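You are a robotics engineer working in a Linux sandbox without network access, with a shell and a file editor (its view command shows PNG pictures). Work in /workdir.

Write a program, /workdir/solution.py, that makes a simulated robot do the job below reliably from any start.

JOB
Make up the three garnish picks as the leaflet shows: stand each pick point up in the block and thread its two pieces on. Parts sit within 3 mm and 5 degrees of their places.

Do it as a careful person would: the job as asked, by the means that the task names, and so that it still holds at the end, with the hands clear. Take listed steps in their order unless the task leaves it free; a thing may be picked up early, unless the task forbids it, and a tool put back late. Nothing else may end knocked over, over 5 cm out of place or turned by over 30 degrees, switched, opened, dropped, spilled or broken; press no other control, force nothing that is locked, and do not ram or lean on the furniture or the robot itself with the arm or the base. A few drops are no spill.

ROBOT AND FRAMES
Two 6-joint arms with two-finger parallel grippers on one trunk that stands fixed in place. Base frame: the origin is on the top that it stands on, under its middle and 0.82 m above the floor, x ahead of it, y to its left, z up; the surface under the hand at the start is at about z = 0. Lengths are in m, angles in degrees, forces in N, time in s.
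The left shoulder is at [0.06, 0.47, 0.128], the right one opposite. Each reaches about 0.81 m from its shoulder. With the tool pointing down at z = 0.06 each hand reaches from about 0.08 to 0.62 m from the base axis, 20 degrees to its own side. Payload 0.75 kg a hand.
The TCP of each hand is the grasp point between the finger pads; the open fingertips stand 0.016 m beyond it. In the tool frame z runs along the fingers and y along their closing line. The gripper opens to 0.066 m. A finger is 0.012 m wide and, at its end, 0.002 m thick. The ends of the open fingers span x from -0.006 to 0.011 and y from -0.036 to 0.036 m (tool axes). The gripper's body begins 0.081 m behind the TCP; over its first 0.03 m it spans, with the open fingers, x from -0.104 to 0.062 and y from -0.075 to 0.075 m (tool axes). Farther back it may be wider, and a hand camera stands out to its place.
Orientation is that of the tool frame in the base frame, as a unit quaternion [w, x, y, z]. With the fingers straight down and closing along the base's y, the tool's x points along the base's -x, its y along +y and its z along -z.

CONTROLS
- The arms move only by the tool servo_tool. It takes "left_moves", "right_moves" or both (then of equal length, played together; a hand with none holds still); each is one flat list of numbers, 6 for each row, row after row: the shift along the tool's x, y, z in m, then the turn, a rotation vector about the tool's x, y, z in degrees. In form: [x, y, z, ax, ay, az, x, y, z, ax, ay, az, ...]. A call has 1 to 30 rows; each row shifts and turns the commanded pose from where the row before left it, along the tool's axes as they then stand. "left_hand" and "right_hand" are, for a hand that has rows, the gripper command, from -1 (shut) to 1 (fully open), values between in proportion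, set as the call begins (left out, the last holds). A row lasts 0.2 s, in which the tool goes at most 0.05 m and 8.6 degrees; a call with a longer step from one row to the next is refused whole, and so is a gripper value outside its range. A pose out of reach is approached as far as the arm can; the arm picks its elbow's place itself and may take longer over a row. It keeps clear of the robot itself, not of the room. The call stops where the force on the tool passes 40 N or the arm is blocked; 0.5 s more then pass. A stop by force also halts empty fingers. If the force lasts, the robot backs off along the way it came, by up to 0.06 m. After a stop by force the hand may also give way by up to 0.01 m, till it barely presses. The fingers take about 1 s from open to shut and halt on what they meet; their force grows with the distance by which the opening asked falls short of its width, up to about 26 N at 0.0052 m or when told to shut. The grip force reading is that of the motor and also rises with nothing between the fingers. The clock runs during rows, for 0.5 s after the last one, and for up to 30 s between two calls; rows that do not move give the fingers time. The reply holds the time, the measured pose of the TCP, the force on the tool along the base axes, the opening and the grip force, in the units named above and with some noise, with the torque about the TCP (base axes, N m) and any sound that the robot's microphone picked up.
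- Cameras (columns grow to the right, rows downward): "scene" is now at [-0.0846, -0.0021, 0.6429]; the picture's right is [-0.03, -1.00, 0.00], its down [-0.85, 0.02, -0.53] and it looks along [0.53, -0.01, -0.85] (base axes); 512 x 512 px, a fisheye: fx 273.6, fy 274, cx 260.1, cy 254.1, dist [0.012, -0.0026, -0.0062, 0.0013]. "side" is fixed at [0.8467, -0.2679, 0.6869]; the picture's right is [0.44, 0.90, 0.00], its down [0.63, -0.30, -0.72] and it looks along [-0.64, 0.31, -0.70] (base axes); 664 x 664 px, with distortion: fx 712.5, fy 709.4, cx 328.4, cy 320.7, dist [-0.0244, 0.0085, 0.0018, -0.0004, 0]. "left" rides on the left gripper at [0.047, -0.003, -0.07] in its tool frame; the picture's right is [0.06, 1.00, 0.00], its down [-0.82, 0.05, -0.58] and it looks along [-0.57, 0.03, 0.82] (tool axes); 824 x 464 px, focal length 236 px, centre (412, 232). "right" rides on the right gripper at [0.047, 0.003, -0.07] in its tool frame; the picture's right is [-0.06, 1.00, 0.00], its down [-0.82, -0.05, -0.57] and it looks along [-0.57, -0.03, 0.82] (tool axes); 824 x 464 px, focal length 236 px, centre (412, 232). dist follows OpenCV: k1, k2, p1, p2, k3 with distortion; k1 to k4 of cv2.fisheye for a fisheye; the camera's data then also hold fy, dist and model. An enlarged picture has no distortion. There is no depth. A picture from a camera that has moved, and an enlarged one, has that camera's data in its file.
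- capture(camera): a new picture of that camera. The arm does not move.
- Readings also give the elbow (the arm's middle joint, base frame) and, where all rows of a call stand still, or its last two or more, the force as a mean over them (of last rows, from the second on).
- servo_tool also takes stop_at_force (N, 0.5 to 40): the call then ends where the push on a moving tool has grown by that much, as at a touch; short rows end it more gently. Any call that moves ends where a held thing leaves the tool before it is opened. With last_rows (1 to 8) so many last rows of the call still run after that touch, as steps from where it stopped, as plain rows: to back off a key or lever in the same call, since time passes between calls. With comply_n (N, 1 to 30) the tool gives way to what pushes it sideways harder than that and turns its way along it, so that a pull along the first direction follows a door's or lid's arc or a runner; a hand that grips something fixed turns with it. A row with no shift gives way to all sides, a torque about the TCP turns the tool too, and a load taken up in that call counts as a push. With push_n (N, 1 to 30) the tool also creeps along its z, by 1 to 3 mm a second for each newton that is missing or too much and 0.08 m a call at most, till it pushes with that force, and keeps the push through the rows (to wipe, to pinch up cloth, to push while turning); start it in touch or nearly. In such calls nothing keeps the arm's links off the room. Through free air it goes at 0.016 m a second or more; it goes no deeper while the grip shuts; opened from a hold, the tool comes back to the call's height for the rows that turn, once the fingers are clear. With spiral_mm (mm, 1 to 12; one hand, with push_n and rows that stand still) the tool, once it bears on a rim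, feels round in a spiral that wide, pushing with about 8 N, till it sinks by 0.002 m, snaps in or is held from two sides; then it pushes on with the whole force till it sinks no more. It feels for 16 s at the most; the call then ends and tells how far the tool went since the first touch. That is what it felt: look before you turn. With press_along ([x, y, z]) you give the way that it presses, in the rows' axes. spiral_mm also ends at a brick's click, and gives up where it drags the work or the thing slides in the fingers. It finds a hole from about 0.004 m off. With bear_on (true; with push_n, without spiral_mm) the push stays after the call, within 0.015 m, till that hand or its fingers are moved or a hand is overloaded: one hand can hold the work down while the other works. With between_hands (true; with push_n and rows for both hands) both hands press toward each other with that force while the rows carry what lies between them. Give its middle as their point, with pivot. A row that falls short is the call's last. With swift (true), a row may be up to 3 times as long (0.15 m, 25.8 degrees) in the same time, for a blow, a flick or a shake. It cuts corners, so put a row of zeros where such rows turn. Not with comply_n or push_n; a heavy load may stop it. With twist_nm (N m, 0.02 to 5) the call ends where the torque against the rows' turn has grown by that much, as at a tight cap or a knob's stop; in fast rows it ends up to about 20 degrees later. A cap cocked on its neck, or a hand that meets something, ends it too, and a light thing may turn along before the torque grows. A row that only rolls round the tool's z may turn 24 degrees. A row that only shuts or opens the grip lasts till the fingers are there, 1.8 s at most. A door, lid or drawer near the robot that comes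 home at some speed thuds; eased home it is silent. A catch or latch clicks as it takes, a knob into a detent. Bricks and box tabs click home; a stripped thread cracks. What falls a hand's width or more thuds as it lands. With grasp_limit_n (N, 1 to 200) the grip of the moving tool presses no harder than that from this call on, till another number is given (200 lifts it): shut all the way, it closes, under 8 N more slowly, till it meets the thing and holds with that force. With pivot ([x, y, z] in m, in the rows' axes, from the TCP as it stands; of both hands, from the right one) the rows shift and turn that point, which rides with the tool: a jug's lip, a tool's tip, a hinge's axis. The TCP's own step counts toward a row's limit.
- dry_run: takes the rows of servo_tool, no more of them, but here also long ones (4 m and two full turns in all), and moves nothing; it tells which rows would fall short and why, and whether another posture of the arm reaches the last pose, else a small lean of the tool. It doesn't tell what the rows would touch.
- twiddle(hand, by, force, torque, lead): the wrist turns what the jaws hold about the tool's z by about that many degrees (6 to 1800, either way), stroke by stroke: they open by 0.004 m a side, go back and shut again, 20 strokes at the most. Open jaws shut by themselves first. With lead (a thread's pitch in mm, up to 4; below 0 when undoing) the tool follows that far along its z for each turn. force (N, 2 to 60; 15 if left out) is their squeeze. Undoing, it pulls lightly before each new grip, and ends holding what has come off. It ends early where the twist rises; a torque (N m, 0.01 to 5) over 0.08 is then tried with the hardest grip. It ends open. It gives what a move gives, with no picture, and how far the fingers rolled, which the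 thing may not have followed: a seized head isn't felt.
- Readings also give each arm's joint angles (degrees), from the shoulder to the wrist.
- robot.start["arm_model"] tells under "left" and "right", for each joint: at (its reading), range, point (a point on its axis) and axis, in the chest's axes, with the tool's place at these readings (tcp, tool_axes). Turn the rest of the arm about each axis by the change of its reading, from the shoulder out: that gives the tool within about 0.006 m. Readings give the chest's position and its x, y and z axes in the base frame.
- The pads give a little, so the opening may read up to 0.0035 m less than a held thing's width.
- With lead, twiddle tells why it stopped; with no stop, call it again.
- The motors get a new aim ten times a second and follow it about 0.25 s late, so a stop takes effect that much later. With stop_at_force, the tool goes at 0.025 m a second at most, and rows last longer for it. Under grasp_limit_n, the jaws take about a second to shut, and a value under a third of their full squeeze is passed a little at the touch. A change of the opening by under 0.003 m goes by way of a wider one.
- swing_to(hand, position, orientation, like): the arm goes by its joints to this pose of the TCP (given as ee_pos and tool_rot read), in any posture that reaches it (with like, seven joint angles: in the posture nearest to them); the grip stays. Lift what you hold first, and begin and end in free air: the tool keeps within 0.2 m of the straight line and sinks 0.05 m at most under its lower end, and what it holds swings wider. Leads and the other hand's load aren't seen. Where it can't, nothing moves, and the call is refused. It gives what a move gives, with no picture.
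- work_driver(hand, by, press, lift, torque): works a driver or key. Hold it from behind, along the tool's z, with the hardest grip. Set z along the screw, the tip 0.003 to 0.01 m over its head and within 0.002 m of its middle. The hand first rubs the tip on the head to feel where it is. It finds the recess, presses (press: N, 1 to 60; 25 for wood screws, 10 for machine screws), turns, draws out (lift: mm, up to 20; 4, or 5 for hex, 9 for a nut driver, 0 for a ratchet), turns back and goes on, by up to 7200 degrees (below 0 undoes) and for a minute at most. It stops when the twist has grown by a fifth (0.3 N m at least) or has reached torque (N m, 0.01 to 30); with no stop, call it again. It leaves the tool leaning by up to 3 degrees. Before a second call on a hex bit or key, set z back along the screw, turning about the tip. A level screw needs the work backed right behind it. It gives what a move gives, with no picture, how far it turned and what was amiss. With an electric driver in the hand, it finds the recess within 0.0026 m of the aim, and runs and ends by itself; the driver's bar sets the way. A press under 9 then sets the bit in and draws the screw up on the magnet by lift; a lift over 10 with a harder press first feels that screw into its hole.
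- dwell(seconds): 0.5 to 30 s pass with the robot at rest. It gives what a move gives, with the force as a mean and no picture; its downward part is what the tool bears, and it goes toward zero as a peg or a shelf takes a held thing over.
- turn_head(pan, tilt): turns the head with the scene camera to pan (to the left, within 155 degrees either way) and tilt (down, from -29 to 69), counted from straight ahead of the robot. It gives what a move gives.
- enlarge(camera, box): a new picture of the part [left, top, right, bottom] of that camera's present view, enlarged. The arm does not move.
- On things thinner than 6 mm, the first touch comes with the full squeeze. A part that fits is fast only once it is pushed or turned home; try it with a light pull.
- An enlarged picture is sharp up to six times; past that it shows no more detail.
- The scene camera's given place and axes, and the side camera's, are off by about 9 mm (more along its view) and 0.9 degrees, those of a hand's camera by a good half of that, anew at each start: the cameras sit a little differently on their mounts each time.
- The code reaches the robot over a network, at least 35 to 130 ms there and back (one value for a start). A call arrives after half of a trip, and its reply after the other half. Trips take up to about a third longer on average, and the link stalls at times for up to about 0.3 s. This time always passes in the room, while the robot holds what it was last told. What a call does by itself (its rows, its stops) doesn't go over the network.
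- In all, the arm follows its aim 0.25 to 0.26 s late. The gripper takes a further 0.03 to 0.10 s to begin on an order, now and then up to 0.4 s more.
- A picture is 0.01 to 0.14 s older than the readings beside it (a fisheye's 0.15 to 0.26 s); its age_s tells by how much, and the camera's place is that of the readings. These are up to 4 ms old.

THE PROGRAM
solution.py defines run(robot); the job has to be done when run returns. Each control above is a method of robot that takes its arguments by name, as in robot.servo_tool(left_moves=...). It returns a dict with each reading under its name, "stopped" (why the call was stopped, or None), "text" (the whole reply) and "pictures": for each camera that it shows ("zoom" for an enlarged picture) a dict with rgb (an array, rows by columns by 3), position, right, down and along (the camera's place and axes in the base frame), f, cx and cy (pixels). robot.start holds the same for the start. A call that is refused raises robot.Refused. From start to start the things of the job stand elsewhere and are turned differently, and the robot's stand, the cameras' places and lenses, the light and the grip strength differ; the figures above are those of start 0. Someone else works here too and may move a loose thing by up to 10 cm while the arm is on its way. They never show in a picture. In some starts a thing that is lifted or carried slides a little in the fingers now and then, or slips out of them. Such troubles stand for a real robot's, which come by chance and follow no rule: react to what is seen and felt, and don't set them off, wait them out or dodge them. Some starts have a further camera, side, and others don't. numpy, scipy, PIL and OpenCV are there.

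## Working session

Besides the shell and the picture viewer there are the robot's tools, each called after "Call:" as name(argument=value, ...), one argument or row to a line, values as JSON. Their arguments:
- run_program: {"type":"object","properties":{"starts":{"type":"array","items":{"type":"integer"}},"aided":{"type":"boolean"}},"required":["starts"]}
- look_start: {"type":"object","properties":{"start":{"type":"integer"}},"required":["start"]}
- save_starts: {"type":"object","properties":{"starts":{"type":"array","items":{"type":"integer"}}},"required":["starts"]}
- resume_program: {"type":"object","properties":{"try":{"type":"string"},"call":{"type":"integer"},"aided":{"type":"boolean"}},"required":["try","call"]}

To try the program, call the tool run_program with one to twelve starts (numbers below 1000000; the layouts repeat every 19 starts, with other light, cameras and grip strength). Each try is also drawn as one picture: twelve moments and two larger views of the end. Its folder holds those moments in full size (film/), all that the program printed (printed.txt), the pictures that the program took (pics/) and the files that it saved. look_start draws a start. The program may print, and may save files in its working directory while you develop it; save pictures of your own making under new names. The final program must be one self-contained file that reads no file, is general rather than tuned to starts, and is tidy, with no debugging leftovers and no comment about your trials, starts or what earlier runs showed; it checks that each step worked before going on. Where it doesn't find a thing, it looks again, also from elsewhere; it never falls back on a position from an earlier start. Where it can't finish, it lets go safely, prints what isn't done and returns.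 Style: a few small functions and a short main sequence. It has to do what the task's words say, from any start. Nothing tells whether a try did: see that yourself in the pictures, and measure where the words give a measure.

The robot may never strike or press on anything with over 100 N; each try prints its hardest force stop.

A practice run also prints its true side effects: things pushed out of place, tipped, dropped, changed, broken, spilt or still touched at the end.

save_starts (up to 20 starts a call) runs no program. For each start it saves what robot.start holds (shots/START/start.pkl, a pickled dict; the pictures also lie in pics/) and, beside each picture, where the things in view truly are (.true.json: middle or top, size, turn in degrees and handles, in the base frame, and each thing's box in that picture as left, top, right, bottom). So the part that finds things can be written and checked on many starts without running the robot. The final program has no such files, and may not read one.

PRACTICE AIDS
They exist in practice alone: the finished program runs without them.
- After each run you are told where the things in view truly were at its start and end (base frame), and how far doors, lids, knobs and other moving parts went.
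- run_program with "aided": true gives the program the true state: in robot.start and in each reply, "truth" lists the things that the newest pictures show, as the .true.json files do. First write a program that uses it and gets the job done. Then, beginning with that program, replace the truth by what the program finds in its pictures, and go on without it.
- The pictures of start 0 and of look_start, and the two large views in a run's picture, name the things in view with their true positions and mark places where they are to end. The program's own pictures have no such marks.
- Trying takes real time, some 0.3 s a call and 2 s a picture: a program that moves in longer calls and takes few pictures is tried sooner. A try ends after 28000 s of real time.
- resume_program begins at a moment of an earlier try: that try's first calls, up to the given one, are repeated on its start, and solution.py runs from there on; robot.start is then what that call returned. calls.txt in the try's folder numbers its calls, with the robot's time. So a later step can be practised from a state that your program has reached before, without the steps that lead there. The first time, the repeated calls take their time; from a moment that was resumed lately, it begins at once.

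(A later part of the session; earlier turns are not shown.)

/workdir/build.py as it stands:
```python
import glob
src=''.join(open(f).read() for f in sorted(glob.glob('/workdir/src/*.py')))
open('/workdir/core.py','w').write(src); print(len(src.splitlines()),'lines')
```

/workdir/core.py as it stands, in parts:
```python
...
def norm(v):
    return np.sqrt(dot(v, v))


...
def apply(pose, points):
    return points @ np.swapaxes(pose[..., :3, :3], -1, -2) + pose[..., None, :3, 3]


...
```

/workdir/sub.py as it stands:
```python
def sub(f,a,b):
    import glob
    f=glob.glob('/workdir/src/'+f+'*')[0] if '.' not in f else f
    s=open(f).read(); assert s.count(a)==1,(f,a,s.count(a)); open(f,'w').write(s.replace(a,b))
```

Call:
run_program(
  starts=[212,213,214,215,216,217,218,219,220,221,222,223],
)

```text
start 212: the program ran to its end; ended at 852 s after 410 calls; force stops 0; side effects: none; picture: runs/036_start212/film.png
truly, at the start (base frame, m): pick block middle [0.259, 0.041, 0.027], turned -7.0 degrees; bamboo pick middle [0.287, 0.166, 0.016], turned -90.0 degrees; green olive middle [0.208, -0.059, 0.023], turned -162.0 degrees; black olive middle [0.14, -0.144, 0.012], turned -169.0 degrees; bamboo pick middle [0.287, 0.208, 0.016], turned -90.0 degrees; pitted cherry middle [0.31, -0.09, 0.02], turned -167.0 degrees; pitted cherry middle [0.177, -0.117, 0.01], turned -94.0 degrees; bamboo pick middle [0.287, 0.25, 0.016], turned -90.0 degrees; pearl onion middle [0.151, -0.1, 0.01], turned 1.0 degrees; green olive middle [0.165, -0.218, 0.013], turned -108.0 degrees; teal garnish board middle [0.29, 0.02, 0.005], turned -90.0 degrees; garnish leaflet middle [0.572, -0.046, 0.133], turned -73.0 degrees; tumbler middle [0.245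, -0.49, 0.046], turned -90.0 degrees; top tool unit drawer middle [0.18, -0.022, -0.128], slid to 0.0 (shut 0.0, open 0.475)
truly, at the end (base frame, m): pick block middle [0.258, 0.041, 0.027], turned -7.0 degrees; bamboo pick middle [0.189, 0.057, 0.081], turned 174.0 degrees; green olive middle [0.188, 0.057, 0.068], turned -110.0 degrees; black olive middle [0.188, 0.058, 0.093], turned -114.0 degrees; bamboo pick middle [0.258, 0.049, 0.082], turned 173.0 degrees; pitted cherry middle [0.259, 0.048, 0.066], turned -139.0 degrees; pitted cherry middle [0.258, 0.049, 0.086], turned -104.0 degrees; bamboo pick middle [0.328, 0.041, 0.083], turned 173.0 degrees; pearl onion middle [0.328, 0.041, 0.067], turned 34.0 degrees; green olive middle [0.328, 0.041, 0.09], turned -90.0 degrees; tumbler middle [0.245, -0.49, 0.046], turned -90.0 degrees; shot glass middle [0.235, 0.63, 0.03], turned -90.0 degrees; coaster middle [0.26, -0.61, 0.003], turned -90.0 degrees; shot glass middle [0.235, 0.71, 0.03], turned -90.0 degrees; coaster middle [0.25, -0.74, 0.003], turned -70.0 degrees; soda button middle [0.065, -0.74, 0.041], slid to -0.0 (shut 0.0, open 0.004)
truly, parts that move: top tool unit drawer slides from 0 (shut) to 475 (open) mm: 0 at the start, 0 to 0 on the way, 0 at the end; soda button slides from 0 (shut) to 4 (open) mm: -0 at the start, -0 to -0 on the way, -0 at the end; second tool unit drawer slides from 0 (shut) to 475 (open) mm: 0 at the start, 0 to 0 on the way, 0 at the end
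Martini: done
Manhattan: done
Gibson: done

start 213: the program ran to its end; ended at 884 s after 422 calls; force stops 0; side effects: none; picture: runs/036_start213/film.png
truly, at the start (base frame, m): pick block middle [0.175, -0.209, 0.025], turned 178.0 degrees; bamboo pick middle [0.287, 0.016, 0.016], turned -90.0 degrees; green olive middle [0.409, -0.163, 0.009], turned -69.0 degrees; black olive middle [0.269, -0.407, 0.012], turned -117.0 degrees; bamboo pick middle [0.287, 0.058, 0.016], turned -90.0 degrees; pitted cherry middle [0.208, -0.008, 0.02], turned -106.0 degrees; pitted cherry middle [0.311, -0.021, 0.02], turned -59.0 degrees; bamboo pick middle [0.287, 0.1, 0.016], turned -90.0 degrees; pearl onion middle [0.216, -0.396, 0.01], turned 166.0 degrees; green olive middle [0.159, -0.366, 0.013], turned -163.0 degrees; shot glass middle [0.235, 0.48, 0.03], turned -90.0 degrees; shot glass middle [0.235, 0.56, 0.03], turned -90.0 degrees; teal garnish board middle [0.29, -0.13, 0.005], turned -90.0 degrees; tumbler middle [0.245, -0.64, 0.046], turned -90.0 degrees
truly, at the end (base frame, m): pick block middle [0.175, -0.209, 0.025], turned 178.0 degrees; bamboo pick middle [0.101, -0.214, 0.075], turned -92.0 degrees; green olive middle [0.241, -0.221, 0.071], turned 130.0 degrees; black olive middle [0.239, -0.221, 0.096], turned 160.0 degrees; bamboo pick middle [0.24, -0.22, 0.084], turned 178.0 degrees; pitted cherry middle [0.17, -0.218, 0.083], turned -168.0 degrees; pitted cherry middle [0.171, -0.218, 0.064], turned -90.0 degrees; bamboo pick middle [0.171, -0.217, 0.08], turned 178.0 degrees; pearl onion middle [0.102, -0.216, 0.059], turned -137.0 degrees; green olive middle [0.101, -0.216, 0.082], turned 132.0 degrees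; shot glass middle [0.235, 0.48, 0.03], turned -90.0 degrees; shot glass middle [0.235, 0.56, 0.03], turned -90.0 degrees; tumbler middle [0.245, -0.64, 0.046], turned -90.0 degrees; coaster middle [0.26, -0.76, 0.003], turned -90.0 degrees
truly, parts that move: top tool unit drawer slides from 0 (shut) to 475 (open) mm: 0 at the start, 0 to 0 on the way, 0 at the end; second tool unit drawer slides from 0 (shut) to 475 (open) mm: 0 at the start, 0 to 0 on the way, 0 at the end
Martini: done
Manhattan: done
Gibson: done

start 214: the program ran to its end; ended at 888 s after 402 calls; force stops 0; side effects: none; picture: runs/036_start214/film.png
truly, at the start (base frame, m): pick block middle [0.159, 0.039, 0.023], turned 98.0 degrees; bamboo pick middle [0.297, 0.168, 0.016], turned -89.0 degrees; green olive middle [0.357, 0.091, 0.023], turned 69.0 degrees; black olive middle [0.291, -0.01, 0.022], turned -114.0 degrees; bamboo pick middle [0.296, 0.21, 0.016], turned -89.0 degrees; pitted cherry middle [0.158, -0.22, 0.01], turned -39.0 degrees; pitted cherry middle [0.229, -0.196, 0.02], turned 131.0 degrees; bamboo pick middle [0.296, 0.252, 0.016], turned -89.0 degrees; pearl onion middle [0.317, -0.239, 0.01], turned 22.0 degrees; green olive middle [0.277, 0.127, 0.023], turned -135.0 degrees; teal garnish board middle [0.302, 0.022, 0.005], turned -89.0 degrees; garnish leaflet middle [0.616, -0.111, 0.133], turned -101.0 degrees; tumbler middle [0.245, -0.49, 0.046], turned -90.0 degrees; top tool unit drawer middle [0.18, -0.022, -0.128], slid to 0.0 (shut 0.0, open 0.475)
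truly, at the end (base frame, m): pick block middle [0.159, 0.039, 0.023], turned 97.0 degrees; bamboo pick middle [0.152, -0.033, 0.076], turned 97.0 degrees; green olive middle [0.134, 0.107, 0.083], turned 73.0 degrees; black olive middle [0.151, -0.033, 0.088], turned 33.0 degrees; bamboo pick middle [0.143, 0.037, 0.076], turned 97.0 degrees; pitted cherry middle [0.146, 0.036, 0.06], turned -114.0 degrees; pitted cherry middle [0.144, 0.036, 0.08], turned 67.0 degrees; bamboo pick middle [0.134, 0.106, 0.076], turned 97.0 degrees; pearl onion middle [0.136, 0.105, 0.06], turned -131.0 degrees; green olive middle [0.153, -0.034, 0.063], turned -57.0 degrees; tumbler middle [0.245, -0.49, 0.046], turned -90.0 degrees; shot glass middle [0.235, 0.63, 0.03], turned -90.0 degrees; coaster middle [0.26, -0.61, 0.003], turned -90.0 degrees; shot glass middle [0.235, 0.71, 0.03], turned -90.0 degrees; coaster middle [0.25, -0.74, 0.003], turned -70.0 degrees; soda button middle [0.065, -0.74, 0.041], slid to -0.0 (shut 0.0, open 0.004)
truly, parts that move: top tool unit drawer slides from 0 (shut) to 475 (open) mm: 0 at the start, 0 to 0 on the way, 0 at the end; soda button slides from 0 (shut) to 4 (open) mm: -0 at the start, -0 to -0 on the way, -0 at the end
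Martini: done
Manhattan: done
Gibson: done

start 215: the program ran to its end; ended at 899 s after 437 calls; force stops 0; side effects: none; picture: runs/036_start215/film.png
truly, at the start (base frame, m): pick block middle [0.229, 0.061, 0.027], turned 8.0 degrees; bamboo pick middle [0.278, 0.172, 0.016], turned -89.0 degrees; green olive middle [0.215, -0.046, 0.023], turned -65.0 degrees; black olive middle [0.167, -0.156, 0.009], turned 91.0 degrees; bamboo pick middle [0.277, 0.214, 0.016], turned -89.0 degrees; pitted cherry middle [0.133, -0.097, 0.011], turned -55.0 degrees; pitted cherry middle [0.402, 0.018, 0.01], turned 91.0 degrees; bamboo pick middle [0.277, 0.256, 0.016], turned -89.0 degrees; pearl onion middle [0.314, -0.252, 0.01], turned 92.0 degrees; green olive middle [0.236, -0.113, 0.023], turned -47.0 degrees; teal garnish board middle [0.283, 0.026, 0.005], turned -89.0 degrees; garnish leaflet middle [0.615, -0.029, 0.133], turned -75.0 degrees; tumbler middle [0.245, -0.49, 0.046], turned -90.0 degrees; top tool unit drawer middle [0.18, -0.022, -0.128], slid to 0.0 (shut 0.0, open 0.475)
truly, at the end (base frame, m): pick block middle [0.229, 0.06, 0.027], turned 8.0 degrees; bamboo pick middle [0.157, 0.058, 0.081], turned 98.0 degrees; green olive middle [0.157, 0.058, 0.068], turned -33.0 degrees; black olive middle [0.156, 0.059, 0.092], turned 9.0 degrees; bamboo pick middle [0.227, 0.068, 0.082], turned 100.0 degrees; pitted cherry middle [0.228, 0.069, 0.066], turned 97.0 degrees; pitted cherry middle [0.228, 0.069, 0.086], turned -118.0 degrees; bamboo pick middle [0.297, 0.078, 0.083], turned -172.0 degrees; pearl onion middle [0.296, 0.078, 0.067], turned 139.0 degrees; green olive middle [0.295, 0.078, 0.09],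 turned 2.0 degrees; tumbler middle [0.245, -0.49, 0.046], turned -90.0 degrees; shot glass middle [0.235, 0.63, 0.03], turned -90.0 degrees; coaster middle [0.26, -0.61, 0.003], turned -90.0 degrees; shot glass middle [0.235, 0.71, 0.03], turned -90.0 degrees; coaster middle [0.25, -0.74, 0.003], turned -70.0 degrees; soda button middle [0.065, -0.74, 0.041], slid to -0.0 (shut 0.0, open 0.004)
truly, parts that move: top tool unit drawer slides from 0 (shut) to 475 (open) mm: 0 at the start, 0 to 0 on the way, 0 at the end; soda button slides from 0 (shut) to 4 (open) mm: -0 at the start, -0 to -0 on the way, -0 at the end; second tool unit drawer slides from 0 (shut) to 475 (open) mm: 0 at the start, 0 to 0 on the way, 0 at the end
Martini: done
Manhattan: done
Gibson: done

start 216: the program ran to its end; ended at 837 s after 408 calls; force stops 0; side effects: none; picture: runs/036_start216/film.png
truly, at the start (base frame, m): pick block middle [0.31, 0.02, 0.028], turned -90.0 degrees; bamboo pick middle [0.287, 0.166, 0.016], turned -90.0 degrees; green olive middle [0.185, -0.15, 0.013], turned 9.0 degrees; black olive middle [0.221, 0.101, 0.022], turned 167.0 degrees; bamboo pick middle [0.287, 0.208, 0.016], turned -90.0 degrees; pitted cherry middle [0.166, -0.197, 0.01], turned -105.0 degrees; pitted cherry middle [0.375, -0.223, 0.02], turned -67.0 degrees; bamboo pick middle [0.287, 0.25, 0.016], turned -90.0 degrees; pearl onion middle [0.155, -0.079, 0.01], turned 30.0 degrees; green olive middle [0.199, 0.022, 0.023], turned -25.0 degrees; teal garnish board middle [0.29, 0.02, 0.005], turned -90.0 degrees; tumbler middle [0.245, -0.49, 0.046], turned -90.0 degrees; garnish leaflet middle [0.638, 0.091, 0.133], turned -82.0 degrees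; top tool unit drawer middle [0.18, -0.022, -0.128], slid to 0.0 (shut 0.0, open 0.475)
truly, at the end (base frame, m): pick block middle [0.31, 0.02, 0.028], turned -90.0 degrees; bamboo pick middle [0.318, 0.09, 0.083], turned -179.0 degrees; green olive middle [0.319, -0.051, 0.09], turned 156.0 degrees; black olive middle [0.317, 0.088, 0.095], turned 163.0 degrees; bamboo pick middle [0.318, -0.05, 0.083], turned -90.0 degrees; pitted cherry middle [0.319, 0.019, 0.087], turned -82.0 degrees; pitted cherry middle [0.318, 0.019, 0.067], turned -178.0 degrees; bamboo pick middle [0.318, 0.02, 0.083], turned -90.0 degrees; pearl onion middle [0.319, -0.051, 0.067], turned 97.0 degrees; green olive middle [0.317, 0.091, 0.07], turned 65.0 degrees; tumbler middle [0.245, -0.49, 0.046], turned -90.0 degrees; shot glass middle [0.235, 0.63, 0.03], turned -90.0 degrees; coaster middle [0.26, -0.61, 0.003], turned -90.0 degrees; shot glass middle [0.235, 0.71, 0.03], turned -90.0 degrees; coaster middle [0.25, -0.74, 0.003], turned -70.0 degrees; soda button middle [0.065, -0.74, 0.041], slid to -0.0 (shut 0.0, open 0.004)
truly, parts that move: top tool unit drawer slides from 0 (shut) to 475 (open) mm: 0 at the start, 0 to 0 on the way, 0 at the end; soda button slides from 0 (shut) to 4 (open) mm: -0 at the start, -0 to -0 on the way, -0 at the end; second tool unit drawer slides from 0 (shut) to 475 (open) mm: 0 at the start, 0 to 0 on the way, 0 at the end; third tool unit drawer slides from 0 (shut) to 475 (open) mm: 0 at the start, 0 to 0 on the way, 0 at the end
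Martini: done
Manhattan: done
Gibson: done

start 217: the program ran to its end; ended at 819 s after 395 calls; force stops 0; side effects: none; picture: runs/036_start217/film.png
truly, at the start (base frame, m): pick block middle [0.285, -0.078, 0.028], turned 38.0 degrees; bamboo pick middle [0.3, 0.071, 0.016], turned -90.0 degrees; green olive middle [0.394, -0.265, 0.023], turned -57.0 degrees; black olive middle [0.219, -0.22, 0.022], turned 18.0 degrees; bamboo pick middle [0.3, 0.113, 0.016], turned -90.0 degrees; pitted cherry middle [0.139, -0.288, 0.01], turned -46.0 degrees; pitted cherry middle [0.293, -0.363, 0.01], turned -68.0 degrees; bamboo pick middle [0.3, 0.155, 0.016], turned -90.0 degrees; pearl onion middle [0.292, -0.387, 0.01], turned 85.0 degrees; green olive middle [0.28, -0.229, 0.023], turned -73.0 degrees; shot glass middle [0.235, 0.53, 0.03], turned -90.0 degrees; tumbler middle [0.245, -0.59, 0.046], turned -90.0 degrees; shot glass middle [0.235, 0.61, 0.03], turned -90.0 degrees; coaster middle [0.26, -0.71, 0.003], turned -90.0 degrees
truly, at the end (base frame, m): pick block middle [0.285, -0.078, 0.028], turned 38.0 degrees; bamboo pick middle [0.336, -0.029, 0.083], turned 128.0 degrees; green olive middle [0.224, -0.114, 0.07], turned -97.0 degrees; black olive middle [0.225, -0.114, 0.095], turned -83.0 degrees; bamboo pick middle [0.225, -0.115, 0.083], turned -142.0 degrees; pitted cherry middle [0.28, -0.072, 0.087], turned 86.0 degrees; pitted cherry middle [0.28, -0.072, 0.067], turned 165.0 degrees; bamboo pick middle [0.281, -0.072, 0.083], turned 129.0 degrees; pearl onion middle [0.336, -0.029, 0.067], turned 32.0 degrees; green olive middle [0.335, -0.029, 0.09], turned -104.0 degrees; shot glass middle [0.235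, 0.53, 0.03], turned -90.0 degrees; tumbler middle [0.245, -0.59, 0.046], turned -90.0 degrees; shot glass middle [0.235, 0.61, 0.03], turned -90.0 degrees; coaster middle [0.26, -0.71, 0.003], turned -90.0 degrees
truly, parts that move: top tool unit drawer slides from 0 (shut) to 475 (open) mm: 0 at the start, 0 to 0 on the way, 0 at the end; second tool unit drawer slides from 0 (shut) to 475 (open) mm: 0 at the start, 0 to 0 on the way, 0 at the end
Martini: done
Manhattan: done
Gibson: done

start 218: the program ran to its end; ended at 873 s after 432 calls; force stops 0; side effects: none; picture: runs/036_start218/film.png
truly, at the start (base frame, m): pick block middle [0.31, -0.18, 0.028], turned -90.0 degrees; bamboo pick middle [0.287, -0.034, 0.016], turned -90.0 degrees; green olive middle [0.398, -0.246, 0.013], turned -175.0 degrees; black olive middle [0.171, -0.123, 0.012], turned 44.0 degrees; bamboo pick middle [0.287, 0.008, 0.016], turned -90.0 degrees; pitted cherry middle [0.216, -0.481, 0.01], turned 99.0 degrees; pitted cherry middle [0.35, -0.335, 0.02], turned -41.0 degrees; bamboo pick middle [0.287, 0.05, 0.016], turned -90.0 degrees; pearl onion middle [0.181, -0.398, 0.01], turned 31.0 degrees; green olive middle [0.168, -0.238, 0.013], turned -33.0 degrees; shot glass middle [0.235, 0.43, 0.03], turned -90.0 degrees; shot glass middle [0.235, 0.51, 0.03], turned -90.0 degrees; teal garnish board middle [0.29, -0.18, 0.005], turned -90.0 degrees; tumbler middle [0.245, -0.69, 0.046], turned -90.0 degrees; garnish leaflet middle [0.644, -0.282, 0.133], turned -88.0 degrees
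truly, at the end (base frame, m): pick block middle [0.31, -0.18, 0.028], turned -90.0 degrees; bamboo pick middle [0.318, -0.25, 0.083], turned 0.0 degrees; green olive middle [0.318, -0.25, 0.09], turned 108.0 degrees; black olive middle [0.319, -0.11, 0.095], turned 59.0 degrees; bamboo pick middle [0.318, -0.111, 0.083], turned 180.0 degrees; pitted cherry middle [0.318, -0.179, 0.087], turned -159.0 degrees; pitted cherry middle [0.318, -0.18, 0.067], turned -1.0 degrees; bamboo pick middle [0.318, -0.18, 0.083], turned -179.0 degrees; pearl onion middle [0.319, -0.251, 0.067], turned -67.0 degrees; green olive middle [0.317, -0.111, 0.07], turned 175.0 degrees; shot glass middle [0.235, 0.43, 0.03], turned -90.0 degrees; shot glass middle [0.235, 0.51, 0.03], turned -90.0 degrees; tumbler middle [0.245, -0.69, 0.046], turned -90.0 degrees; teal garnish board middle [0.29, -0.18, 0.005], turned -90.0 degrees
truly, parts that move: top tool unit drawer slides from 0 (shut) to 475 (open) mm: 0 at the start, 0 to 0 on the way, 0 at the end; second tool unit drawer slides from 0 (shut) to 475 (open) mm: 0 at the start, 0 to 0 on the way, 0 at the end; third tool unit drawer slides from 0 (shut) to 475 (open) mm: 0 at the start, 0 to 0 on the way, 0 at the end
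Martini: done
Manhattan: done
Gibson: done

start 219: the program ran to its end; ended at 855 s after 399 calls; force stops 0; side effects: none; picture: runs/036_start219/film.png
truly, at the start (base frame, m): pick block middle [0.314, 0.031, 0.028], turned -87.0 degrees; bamboo pick middle [0.284, 0.176, 0.016], turned -87.0 degrees; green olive middle [0.305, -0.116, 0.023], turned -147.0 degrees; black olive middle [0.252, -0.166, 0.022], turned 131.0 degrees; bamboo pick middle [0.282, 0.218, 0.016], turned -87.0 degrees; pitted cherry middle [0.144, -0.183, 0.01], turned 172.0 degrees; pitted cherry middle [0.184, 0.031, 0.01], turned 26.0 degrees; bamboo pick middle [0.28, 0.26, 0.016], turned -87.0 degrees; pearl onion middle [0.173, -0.268, 0.01], turned -110.0 degrees; green olive middle [0.24, -0.041, 0.023], turned 30.0 degrees; teal garnish board middle [0.294, 0.03, 0.005], turned -87.0 degrees; garnish leaflet middle [0.614, 0.095, 0.133], turned -105.0 degrees; tumbler middle [0.245, -0.49, 0.046], turned -90.0 degrees; top tool unit drawer middle [0.18, -0.022, -0.128], slid to 0.0 (shut 0.0, open 0.475)
truly, at the end (base frame, m): pick block middle [0.314, 0.031, 0.028], turned -87.0 degrees; bamboo pick middle [0.322, 0.031, 0.083], turned -87.0 degrees; green olive middle [0.325, -0.04, 0.09], turned -92.0 degrees; black olive middle [0.32, 0.101, 0.095], turned -177.0 degrees; bamboo pick middle [0.325, -0.039, 0.083], turned -87.0 degrees; pitted cherry middle [0.321, 0.031, 0.087], turned 78.0 degrees; pitted cherry middle [0.323, 0.032, 0.067], turned 34.0 degrees; bamboo pick middle [0.318, 0.101, 0.083], turned -177.0 degrees; pearl onion middle [0.325, -0.04, 0.067], turned 35.0 degrees; green olive middle [0.319, 0.102, 0.07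], turned 124.0 degrees; tumbler middle [0.245, -0.49, 0.046], turned -90.0 degrees; shot glass middle [0.235, 0.63, 0.03], turned -90.0 degrees; coaster middle [0.26, -0.61, 0.003], turned -90.0 degrees; shot glass middle [0.235, 0.71, 0.03], turned -90.0 degrees; coaster middle [0.25, -0.74, 0.003], turned -70.0 degrees; soda button middle [0.065, -0.74, 0.041], slid to -0.0 (shut 0.0, open 0.004)
truly, parts that move: top tool unit drawer slides from 0 (shut) to 475 (open) mm: 0 at the start, 0 to 0 on the way, 0 at the end; soda button slides from 0 (shut) to 4 (open) mm: -0 at the start, -0 to -0 on the way, -0 at the end; second tool unit drawer slides from 0 (shut) to 475 (open) mm: 0 at the start, 0 to 0 on the way, 0 at the end
Martini: done
Manhattan: done
Gibson: done

start 220: the program ran to its end; ended at 911 s after 430 calls; force stops 0; side effects: none; picture: runs/036_start220/film.png
truly, at the start (base frame, m): pick block middle [0.301, 0.049, 0.028], turned -86.0 degrees; bamboo pick middle [0.268, 0.193, 0.016], turned -86.0 degrees; green olive middle [0.175, -0.071, 0.009], turned 92.0 degrees; black olive middle [0.316, -0.153, 0.022], turned 3.0 degrees; bamboo pick middle [0.265, 0.235, 0.016], turned -86.0 degrees; pitted cherry middle [0.213, 0.099, 0.02], turned -77.0 degrees; pitted cherry middle [0.384, -0.167, 0.02], turned -23.0 degrees; bamboo pick middle [0.262, 0.277, 0.016], turned -86.0 degrees; pearl onion middle [0.215, 0.031, 0.02], turned -147.0 degrees; green olive middle [0.165, -0.246, 0.013], turned -45.0 degrees; teal garnish board middle [0.281, 0.048, 0.005], turned -86.0 degrees; garnish leaflet middle [0.654, -0.054, 0.133], turned -91.0 degrees; top tool unit drawer middle [0.18, -0.022, -0.128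], slid to 0.0 (shut 0.0, open 0.475); tumbler middle [0.245, -0.49, 0.046], turned -90.0 degrees
truly, at the end (base frame, m): pick block middle [0.301, 0.049, 0.028], turned -86.0 degrees; bamboo pick middle [0.314, -0.02, 0.083], turned -86.0 degrees; green olive middle [0.314, -0.019, 0.09], turned 41.0 degrees; black olive middle [0.304, 0.119, 0.095], turned 79.0 degrees; bamboo pick middle [0.305, 0.119, 0.083], turned -176.0 degrees; pitted cherry middle [0.31, 0.051, 0.067], turned -128.0 degrees; pitted cherry middle [0.309, 0.05, 0.087], turned 30.0 degrees; bamboo pick middle [0.309, 0.05, 0.083], turned -176.0 degrees; pearl onion middle [0.315, -0.02, 0.067], turned -122.0 degrees; green olive middle [0.303, 0.119, 0.07], turned 6.0 degrees; tumbler middle [0.245, -0.49, 0.046], turned -90.0 degrees; shot glass middle [0.235, 0.63, 0.03], turned -90.0 degrees; coaster middle [0.26, -0.61, 0.003], turned -90.0 degrees; shot glass middle [0.235, 0.71, 0.03], turned -90.0 degrees; coaster middle [0.25, -0.74, 0.003], turned -70.0 degrees; soda button middle [0.065, -0.74, 0.041], slid to -0.0 (shut 0.0, open 0.004)
truly, parts that move: top tool unit drawer slides from 0 (shut) to 475 (open) mm: 0 at the start, 0 to 0 on the way, 0 at the end; soda button slides from 0 (shut) to 4 (open) mm: -0 at the start, -0 to -0 on the way, -0 at the end; second tool unit drawer slides from 0 (shut) to 475 (open) mm: 0 at the start, 0 to 0 on the way, 0 at the end
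Martini: done
Manhattan: done
Gibson: done

start 221: the program ran to its end; ended at 1009 s after 474 calls; force stops 0; side effects: none; picture: runs/036_start221/film.png
truly, at the start (base frame, m): pick block middle [0.272, -0.282, 0.018], turned -6.0 degrees; bamboo pick middle [0.316, 0.161, 0.016], turned -92.0 degrees; green olive middle [0.246, -0.112, 0.023], turned 163.0 degrees; black olive middle [0.136, -0.108, 0.012], turned -161.0 degrees; bamboo pick middle [0.318, 0.203, 0.016], turned -92.0 degrees; pitted cherry middle [0.147, 0.154, 0.01], turned -90.0 degrees; pitted cherry middle [0.267, 0.108, 0.02], turned 46.0 degrees; bamboo pick middle [0.32, 0.245, 0.016], turned -92.0 degrees; pearl onion middle [0.262, -0.063, 0.02], turned 98.0 degrees; green olive middle [0.151, -0.032, 0.013], turned -95.0 degrees; teal garnish board middle [0.313, 0.013, 0.005], turned -92.0 degrees; garnish leaflet middle [0.602, -0.075, 0.133], turned -100.0 degrees; tumbler middle [0.245, -0.49, 0.046], turned -90.0 degrees; top tool unit drawer middle [0.18, -0.022, -0.128], slid to 0.0 (shut 0.0, open 0.475); coaster middle [0.26, -0.61, 0.003], turned -90.0 degrees
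truly, at the end (base frame, m): pick block middle [0.272, -0.282, 0.018], turned -6.0 degrees; bamboo pick middle [0.342, -0.281, 0.073], turned -7.0 degrees; green olive middle [0.341, -0.279, 0.08], turned -15.0 degrees; black olive middle [0.202, -0.266, 0.085], turned 53.0 degrees; bamboo pick middle [0.273, -0.274, 0.073], turned -97.0 degrees; pitted cherry middle [0.272, -0.273, 0.077], turned 104.0 degrees; pitted cherry middle [0.272, -0.273, 0.057], turned -118.0 degrees; bamboo pick middle [0.203, -0.267, 0.073], turned 174.0 degrees; pearl onion middle [0.342, -0.28, 0.057], turned -68.0 degrees; green olive middle [0.202, -0.266, 0.06], turned 133.0 degrees; tumbler middle [0.245, -0.49, 0.046], turned -90.0 degrees; shot glass middle [0.235, 0.63, 0.03], turned -90.0 degrees; coaster middle [0.26, -0.61, 0.003], turned -90.0 degrees; shot glass middle [0.235, 0.71, 0.03], turned -90.0 degrees; coaster middle [0.25, -0.74, 0.003], turned -70.0 degrees; soda button middle [0.065, -0.74, 0.041], slid to -0.0 (shut 0.0, open 0.004)
truly, parts that move: top tool unit drawer slides from 0 (shut) to 475 (open) mm: 0 at the start, 0 to 0 on the way, 0 at the end; soda button slides from 0 (shut) to 4 (open) mm: -0 at the start, -0 to -0 on the way, -0 at the end; second tool unit drawer slides from 0 (shut) to 475 (open) mm: 0 at the start, 0 to 0 on the way, 0 at the end; third tool unit drawer slides from 0 (shut) to 475 (open) mm: 0 at the start, 0 to 0 on the way, 0 at the end
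Martini: done
Manhattan: done
Gibson: done

start 222: the program ran to its end; ended at 897 s after 439 calls; force stops 0; side effects: none; picture: runs/036_start222/film.png
truly, at the start (base frame, m): pick block middle [0.314, 0.027, 0.028], turned -87.0 degrees; bamboo pick middle [0.283, 0.171, 0.016], turned -87.0 degrees; green olive middle [0.347, -0.186, 0.023], turned -65.0 degrees; black olive middle [0.197, -0.271, 0.012], turned 71.0 degrees; bamboo pick middle [0.28, 0.213, 0.016], turned -87.0 degrees; pitted cherry middle [0.221, -0.122, 0.02], turned 176.0 degrees; pitted cherry middle [0.167, 0.006, 0.011], turned 113.0 degrees; bamboo pick middle [0.278, 0.255, 0.016], turned -87.0 degrees; pearl onion middle [0.143, 0.112, 0.01], turned 119.0 degrees; green olive middle [0.301, -0.29, 0.013], turned 14.0 degrees; teal garnish board middle [0.294, 0.026, 0.005], turned -87.0 degrees; garnish leaflet middle [0.599, -0.07, 0.133], turned -98.0 degrees; top tool unit drawer middle [0.18, -0.022, -0.128], slid to 0.0 (shut 0.0, open 0.475)
truly, at the end (base frame, m): pick block middle [0.314, 0.027, 0.028], turned -87.0 degrees; bamboo pick middle [0.318, 0.097, 0.083], turned -87.0 degrees; green olive middle [0.327, -0.044, 0.09], turned 41.0 degrees; black olive middle [0.317, 0.096, 0.095], turned -174.0 degrees; bamboo pick middle [0.327, -0.043, 0.083], turned -87.0 degrees; pitted cherry middle [0.321, 0.028, 0.087], turned 135.0 degrees; pitted cherry middle [0.322, 0.027, 0.067], turned 114.0 degrees; bamboo pick middle [0.322, 0.027, 0.083], turned -87.0 degrees; pearl onion middle [0.326, -0.044, 0.067], turned -176.0 degrees; green olive middle [0.318, 0.097, 0.07], turned 72.0 degrees; tumbler middle [0.245, -0.49, 0.046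], turned -90.0 degrees; shot glass middle [0.235, 0.63, 0.03], turned -90.0 degrees; coaster middle [0.26, -0.61, 0.003], turned -90.0 degrees; shot glass middle [0.235, 0.71, 0.03], turned -90.0 degrees; coaster middle [0.25, -0.74, 0.003], turned -70.0 degrees; soda button middle [0.065, -0.74, 0.041], slid to -0.0 (shut 0.0, open 0.004)
truly, parts that move: top tool unit drawer slides from 0 (shut) to 475 (open) mm: 0 at the start, 0 to 0 on the way, 0 at the end; soda button slides from 0 (shut) to 4 (open) mm: -0 at the start, -0 to -0 on the way, -0 at the end; second tool unit drawer slides from 0 (shut) to 475 (open) mm: 0 at the start, 0 to 0 on the way, 0 at the end; third tool unit drawer slides from 0 (shut) to 475 (open) mm: 0 at the start, 0 to 0 on the way, 0 at the end
Martini: done
Manhattan: done
Gibson: done

start 223: the program ran to its end; ended at 800 s after 398 calls; force stops 0; side effects: none; picture: runs/036_start223/film.png
truly, at the start (base frame, m): pick block middle [0.296, -0.094, 0.028], turned 165.0 degrees; bamboo pick middle [0.287, 0.016, 0.016], turned -90.0 degrees; green olive middle [0.323, -0.333, 0.023], turned 90.0 degrees; black olive middle [0.318, -0.433, 0.012], turned -114.0 degrees; bamboo pick middle [0.287, 0.058, 0.016], turned -90.0 degrees; pitted cherry middle [0.185, -0.396, 0.01], turned 94.0 degrees; pitted cherry middle [0.272, -0.213, 0.02], turned -75.0 degrees; bamboo pick middle [0.287, 0.1, 0.016], turned -90.0 degrees; pearl onion middle [0.163, -0.218, 0.01], turned 92.0 degrees; green olive middle [0.145, -0.267, 0.013], turned 173.0 degrees; shot glass middle [0.235, 0.48, 0.03], turned -90.0 degrees; shot glass middle [0.235, 0.56, 0.03], turned -90.0 degrees; teal garnish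 board middle [0.29, -0.13, 0.005], turned -90.0 degrees; tumbler middle [0.245, -0.64, 0.046], turned -90.0 degrees; garnish leaflet middle [0.621, -0.17, 0.133], turned -97.0 degrees
truly, at the end (base frame, m): pick block middle [0.296, -0.094, 0.028], turned 165.0 degrees; bamboo pick middle [0.226, -0.084, 0.083], turned 165.0 degrees; green olive middle [0.361, -0.121, 0.07], turned 89.0 degrees; black olive middle [0.361, -0.121, 0.095], turned 6.0 degrees; bamboo pick middle [0.294, -0.102, 0.083], turned 165.0 degrees; pitted cherry middle [0.295, -0.102, 0.087], turned 40.0 degrees; pitted cherry middle [0.294, -0.101, 0.067], turned -98.0 degrees; bamboo pick middle [0.361, -0.12, 0.083], turned 165.0 degrees; pearl onion middle [0.227, -0.084, 0.067], turned 64.0 degrees; green olive middle [0.226, -0.084, 0.09], turned -120.0 degrees; shot glass middle [0.235, 0.48, 0.03], turned -90.0 degrees; shot glass middle [0.235, 0.56, 0.03], turned -90.0 degrees; tumbler middle [0.245, -0.64, 0.046], turned -90.0 degrees; coaster middle [0.26, -0.76, 0.003], turned -90.0 degrees
truly, parts that move: top tool unit drawer slides from 0 (shut) to 475 (open) mm: 0 at the start, 0 to 0 on the way, 0 at the end; second tool unit drawer slides from 0 (shut) to 475 (open) mm: 0 at the start, 0 to 0 on the way, 0 at the end; third tool unit drawer slides from 0 (shut) to 475 (open) mm: 0 at the start, 0 to 0 on the way, 0 at the end
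Martini: done
Manhattan: done
Gibson: done
```

```bash
cd /workdir && ls runs/036_start212 runs/036_start212/film; sed -n '118,124p' runs/036_start212/calls.txt | cut -c1-200; cat > chk36.py <<'EOF'
import numpy as np
# block x,y,z,yaw ; per socket (Martini, Manhattan, Gibson): pick, lower, upper (mm)
D={212:[(258,41,27,-7),[(189,57,81),(188,57,68),(188,58,93)],[(258,49,82),(259,48,66),(258,49,86)],[(328,41,83),(328,41,67),(328,41,90)]],
213:[(175,-209,25,178),[(240,-220,84),(241,-221,71),(239,-221,96)],[(171,-217,80),(171,-218,64),(170,-218,83)],[(101,-214,75),(102,-216,59),(101,-216,82)]],
214:[(159,39,23,97),[(152,-33,76),(153,-34,63),(151,-33,88)],[(143,37,76),(146,36,60),(144,36,80)],[(134,106,76),(136,105,60),(134,107,83)]],
215:[(229,60,27,8),[(157,58,81),(157,58,68),(156,59,92)],[(227,68,82),(228,69,66),(228,69,86)],[(297,78,83),(296,78,67),(295,78,90)]],
216:[(310,20,28,-90),[(318,90,83),(317,91,70),(317,88,95)],[(318,20,83),(318,19,67),(319,19,87)],[(318,-50,83),(319,-51,67),(319,-51,90)]],
217:[(285,-78,28,38),[(225,-115,83),(224,-114,70),(225,-114,95)],[(281,-72,83),(280,-72,67),(280,-72,87)],[(336,-29,83),(336,-29,67),(335,-29,90)]],
218:[(310,-180,28,-90),[(318,-111,83),(317,-111,70),(319,-110,95)],[(318,-180,83),(318,-180,67),(318,-179,87)],[(318,-250,83),(319,-251,67),(318,-250,90)]],
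219:[(314,31,28,-87),[(318,101,83),(319,102,70),(320,101,95)],[(322,31,83),(323,32,67),(321,31,87)],[(325,-39,83),(325,-40,67),(325,-40,90)]],
220:[(301,49,28,-86),[(305,119,83),(303,119,70),(304,119,95)],[(309,50,83),(310,51,67),(309,50,87)],[(314,-20,83),(315,-20,67),(314,-19,90)]],
221:[(272,-282,18,-6),[(203,-267,73),(202,-266,60),(202,-266,85)],[(273,-274,73),(272,-273,57),(272,-273,77)],[(342,-281,73),(342,-280,57),(341,-279,80)]],
222:[(314,27,28,-87),[(318,97,83),(318,97,70),(317,96,95)],[(322,27,83),(322,27,67),(321,28,87)],[(327,-43,83),(326,-44,67),(327,-44,90)]],
223:[(296,-94,28,165),[(361,-120,83),(361,-121,70),(361,-121,95)],[(294,-102,83),(294,-101,67),(295,-102,87)],[(226,-84,83),(227,-84,67),(226,-84,90)]]}
from scipy.optimize import least_squares
from scipy.spatial.transform import Rotation as R
H=[[55,42,67],[55,39,59],[55,39,62]]
L=np.array([[x,8,h] for x,hs in zip((-70,0,70),H) for h in hs],float)
for s,(b,*rows) in D.items():
    P=np.array(sum(rows,[]),float)
    def res(t): return (R.from_euler('ZYX',[b[3]+np.clip(t[2],-.5,.5),t[0],t[1]],degrees=True).apply(L)+b[:3]-P)
    t=least_squares(lambda t:res(t)[::3].ravel(),[0,0,0]).x if b[2] not in(28,18) else np.zeros(3)
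    print(s,'block tilt %.1f'%np.hypot(*t[:2]),'worst %.1f mm'%np.linalg.norm(res(t),axis=1).max())
EOF
python chk36.py; for s in $(seq 212 223); do echo -n "$s: "; grep -c -i "left the tool" runs/036_start$s/calls.txt; done | tr '\n' ' '
```

```text
runs/036_start212:
calls.txt
film
film.png
pics
printed.txt
solution.py

runs/036_start212/film:
00_0s.png
01_21s.png
02_58s.png
03_84s.png
04_116s.png
05_173s.png
06_250s.png
07_357s.png
08_447s.png
09_560s.png
10_778s.png
11_852s.png
118 252.7 s enlarge
119 259.3 s servo_tool
120 260.0 s servo_tool
121 266.8 s servo_tool
122 268.1 s servo_tool
123 268.9 s swing_to
124 269.1 s enlarge
212 block tilt 0.7 worst 1.1 mm
213 block tilt 3.9 worst 2.0 mm
214 block tilt 8.7 worst 1.9 mm
215 block tilt 0.9 worst 2.0 mm
216 block tilt 0.0 worst 2.2 mm
217 block tilt 0.0 worst 1.2 mm
218 block tilt 0.0 worst 1.4 mm
219 block tilt 0.0 worst 1.7 mm
220 block tilt 0.0 worst 1.8 mm
221 block tilt 0.0 worst 2.8 mm
222 block tilt 0.0 worst 2.0 mm
223 block tilt 0.0 worst 1.3 mm
212: 0 213: 0 214: 0 215: 0 216: 0 217: 0 218: 0 219: 0 220: 0 221: 0 222: 0 223: 0 
```

View /workdir/runs/036_start214/film.png

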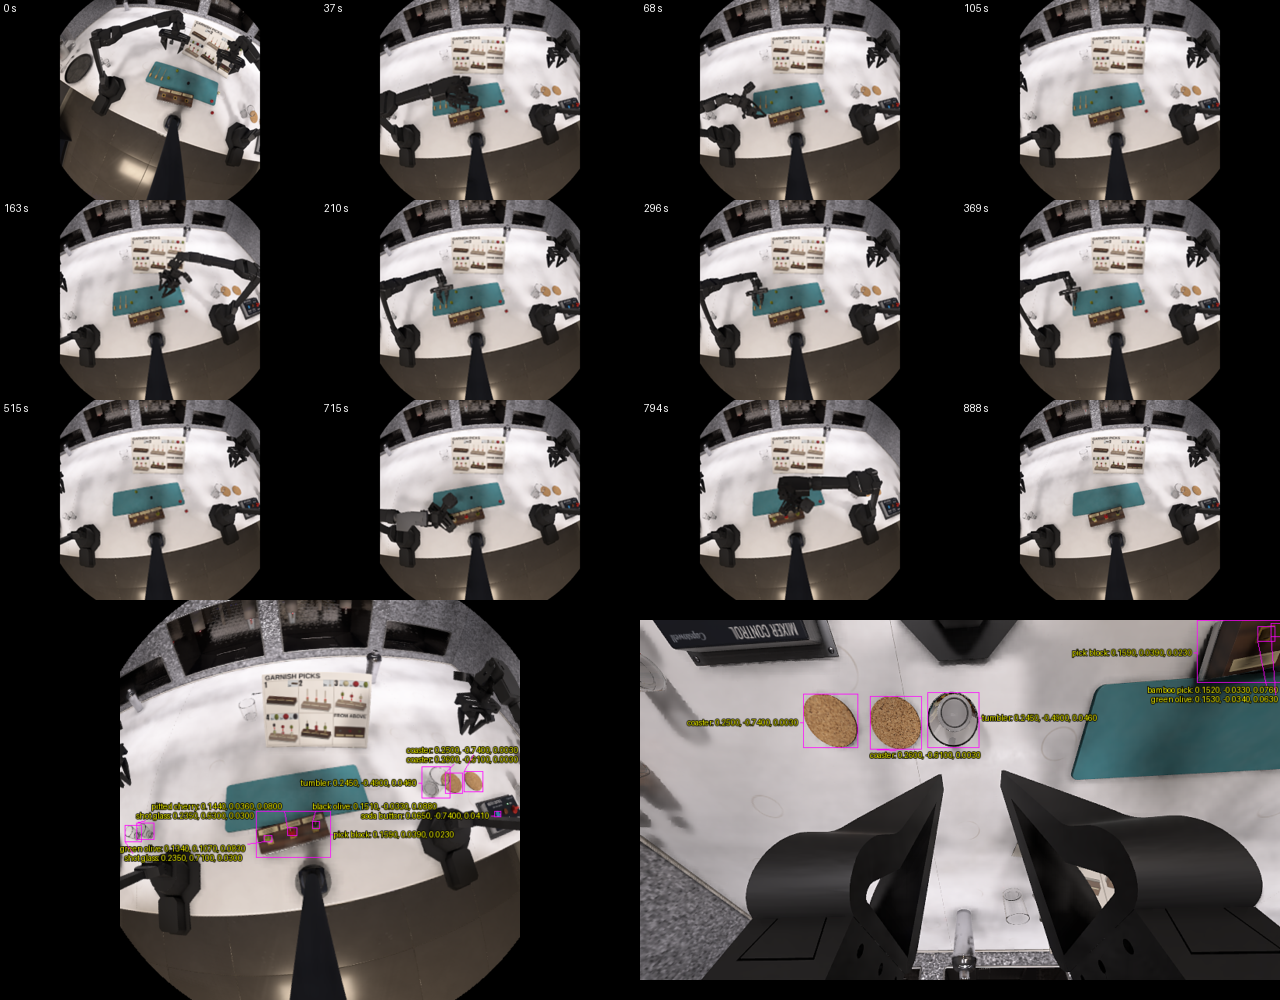

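```bash
cd /workdir && python - <<'EOF'
import re
for s in range(212,224):
    L=[l.split() for l in open(f'runs/036_start{s}/calls.txt') if l[0].isdigit()]
    t=''.join({'enlarge':'e','servo_tool':'.','swing_to':'S','capture':'c','dwell':'d','turn_head':'h'}.get(l[3],'?') for l in L)
    m=list(re.finditer('e{7,}',t))
    print(s,len(m)-3,[(b.start()-a.end()) for a,b in zip(m[3:],m[4:])]+[len(t)-m[-1].end()], [a.start()+1 for a in m[3:]])
EOF
ls runs/036_start212/pics | wc -l; ls runs/036_start212/pics | head -5; ls runs/036_start212/pics | tail -3; grep -v -E "s (enlarge|servo_tool|swing_to|capture|dwell|turn_head)$" runs/036_start2*/calls.txt | head
```

```text
212 8 [28, 26, 26, 29, 30, 30, 30, 32] [124, 159, 192, 225, 261, 298, 335, 372]
213 9 [26, 28, 28, 28, 27, 27, 30, 17, 17] [131, 164, 199, 234, 269, 304, 338, 375, 399]
214 8 [26, 25, 28, 27, 31, 27, 29, 26] [128, 161, 193, 228, 262, 300, 334, 370]
215 9 [26, 28, 30, 29, 14, 34, 29, 27, 30] [127, 160, 195, 232, 268, 289, 331, 367, 401]
216 8 [31, 27, 26, 30, 28, 28, 25, 31] [127, 165, 199, 232, 269, 304, 339, 371]
217 8 [24, 26, 25, 27, 30, 27, 25, 28] [128, 159, 192, 224, 258, 295, 329, 361]
218 9 [28, 28, 28, 27, 14, 29, 32, 29, 27] [127, 162, 197, 232, 266, 287, 324, 363, 399]
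219 8 [25, 25, 26, 28, 27, 26, 26, 35] [126, 158, 190, 223, 258, 292, 325, 358]
220 9 [16, 25, 27, 30, 28, 33, 25, 27, 26] [126, 154, 186, 220, 257, 292, 332, 364, 398]
221 10 [32, 29, 17, 29, 31, 31, 30, 27, 26, 31] [120, 160, 196, 220, 257, 295, 333, 370, 404, 437]
222 9 [25, 17, 24, 32, 33, 31, 28, 26, 30] [124, 156, 187, 218, 257, 297, 335, 370, 403]
223 8 [31, 29, 27, 25, 27, 29, 26, 25] [124, 162, 198, 232, 264, 298, 334, 367]
362
000_left.json
000_left.png
000_right.json
000_right.png
000_scene.json
450_zoom.png
454_zoom.json
454_zoom.png
```

```bash
cd /workdir && awk -F'[][ ]' '$2>=414 && $2<=440' runs/035_start4/log.txt | cut -c1-170 | grep -v genexpr | head -40; cat fv.py | head -30
```

```text
[414 845] open 0.0 -> 19.0
[415 848] glide [0.31 0.5  0.48] [0.04 0.05 0.05]
[416 848]   fit#243 sight<in_hand green olive 0.75 [ 0.38 -0.18 -0.25 -0.27  0.87 -0.  ]
[416 848] load [ 2.28 -0.31  9.64] [ 0.5   0.   -0.87]
[417 854] carry tilt 29 [ 82.06   2.88 104.2   -0.31 101.82   5.07]
[418 854]   fit#246 sight<in_hand green olive 0.67 [-0.4   0.38 -0.64 -0.48  1.12  0.  ]
[418 854] load [ 2.34 -0.26 10.1 ] [ 0.48 -0.   -0.88]
[419 854]   fit#249 sight<confirm pick's point 0.15 [-0.02  0.09  0.01 -1.82 -0.37  0.  ]
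[419 854] SETBACK the pick's point is not where it should be
[420 854]   fit#250 sight<confirm pick's point 0.04 [-0.06 -0.02  0.01  0.28 -1.21 -0.  ]
[420 854] SETBACK the pick's point is not where it should be
[420 854] SETBACK the pick's point is not in its place
[421 856] glide [-0.1  -0.6   0.09] [0.05 0.07 0.18]
[431 872] carry tilt 25 [ 67.04  -7.9  114.85  17.81  89.41  46.64]
[432 872]   fit#256 sight<in_hand green olive 0.67 [ 0.31  0.03 -0.33 -0.38 -0.05 -0.  ]
[432 872] load [ 2.34 -0.26 10.1 ] [ 0.48 -0.   -0.88]
[433 872]   fit#259 sight<confirm pick's point 0.15 [-0.01  0.03  0.   -0.59 -0.11 -0.  ]
[433 872] SETBACK the pick's point is not where it should be
[434 872]   fit#260 sight<confirm pick's point 0.53 [ 0.05  0.05  0.    0.03 -0.28  0.  ]
[435 872]   fit#261 sight<thread pick's point 0.51 [ 0.06  0.02  0.03  0.07 -0.16  0.  ]
[436 875] glide [ 0.52  0.25 -0.42] [0.   0.07 0.06]
[438 879] settle [ 0.34  0.48 -0.94] [ 0.07 -0.16 -0.14]
[439 882] glide [ 0.34  1.6  -0.77] [ 0.03 -0.17  0.  ]
[440 882]   fit#262 sight<in_hand green olive 0.72 [ 0.46  0.03  0.75  0.34 -0.9  -0.  ]
[440 882] load [ 2.52 -0.18  9.26] [ 0.49 -0.   -0.87]
"""fv.py RUN [-r] [-sSIZE] fit#...  (RUN:fit also): draw fits; -r refit with current core"""
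from dv import *
import core; from core import *
SH={s.name:s for s in vars(core).values() if isinstance(s,Shape)}
def fits(run):
    f=open(f'/workdir/runs/{run}/fits.pkl','rb'); o=[]
    while True:
        try: o.append(pickle.load(f))
        except Exception: return o
def pic(run,i):
    p=pickle.load(open(f'/workdir/runs/{run}/my/{i}.pkl','rb')); p['rgb']=cv2.imread(f'/workdir/runs/{run}/my/{i}.png')[...,::-1].copy(); return p
def view(run,m):
    p=pic(run,m[0]); v=View(p,m[1],m[2]); v.rgb=p['rgb']
    for c in m[3]: v.hide(*c)
    return v
if __name__=='__main__':
    ims=[];lab=[];size=400;re=False;full=False
    for a in sys.argv[1:]:
        if a=='-r': re=True; continue
        if a=='-f': full=True; continue
        if a[:2]=='-s': size=int(a[2:]); continue
        if 'start' in a: run=a; F=fits(run); continue
        name,who,metas,g,ar,k,r=F[int(a)]; vs=[view(run,m) for m in metas]; sh=SH[name]
        if re: r2=fit(sh,vs,g,*ar,**k); print(a,r[1],r2[1],to_step(inv(r[0])@r2[0])/doubt(1,1)); r=r2
        for v in vs:
            if v.sample(v.project(sh.points,r[0])[None])[1].mean()<.25 and len(vs)>3: continue
            im=draw(v.rgb,v,sh,r[0],None if full else size)
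            if full: im=cv2.resize(im,None,fx=size/im.shape[1],fy=size/im.shape[1],interpolation=cv2.INTER_AREA)
            ims.append(im); lab.append('%s#%s %s %.2f'%(run[9:],a,who.split('<')[-1],r[1]))
    sheet(ims,'v/m.png',min(len(ims),1650//size),labels=lab)
```

```bash
cd /workdir && export OPENBLAS_NUM_THREADS=1; python fv.py 035_start4 -s330 249 250 259 260
```

```text
(no output)
```

View /workdir/v/m.png

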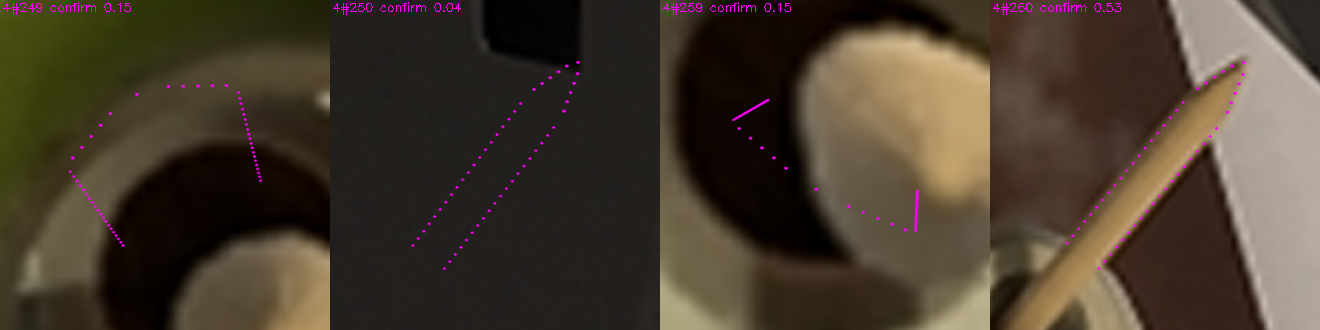

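```bash
cd /workdir && python - <<'EOF'
from sub import sub
sub('g_', '''@contextmanager
def blaming(''', '''@contextmanager
def retrying():
    """Reports a step that fails and lets the caller try it again."""
    try:
        yield
    except Setback as trouble:
        print(f'Trying again: {trouble}.')


@contextmanager
def blaming(''')
sub('j_', "with suppress(Setback), blaming(arm.failures, pose):", "with retrying(), blaming(arm.failures, pose):")
sub('j_', '''        with suppress(Setback):
            return action(*arguments)''', '''        with retrying():
            return action(*arguments)''')
EOF
python build.py; awk 'length>120' core.py | wc -l; diff cand_036.py core.py; cp core.py solution.py; cp core.py cand_037.py; python -c "import solution"
```

```text
1189 lines
0
390a391,399
> def retrying():
>     """Reports a step that fails and lets the caller try it again."""
>     try:
>         yield
>     except Setback as trouble:
>         print(f'Trying again: {trouble}.')
> 
> 
> @contextmanager
1111c1120
<         with suppress(Setback), blaming(arm.failures, pose):
---
>         with retrying(), blaming(arm.failures, pose):
1158c1167
<         with suppress(Setback):
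---
>         with retrying():
```

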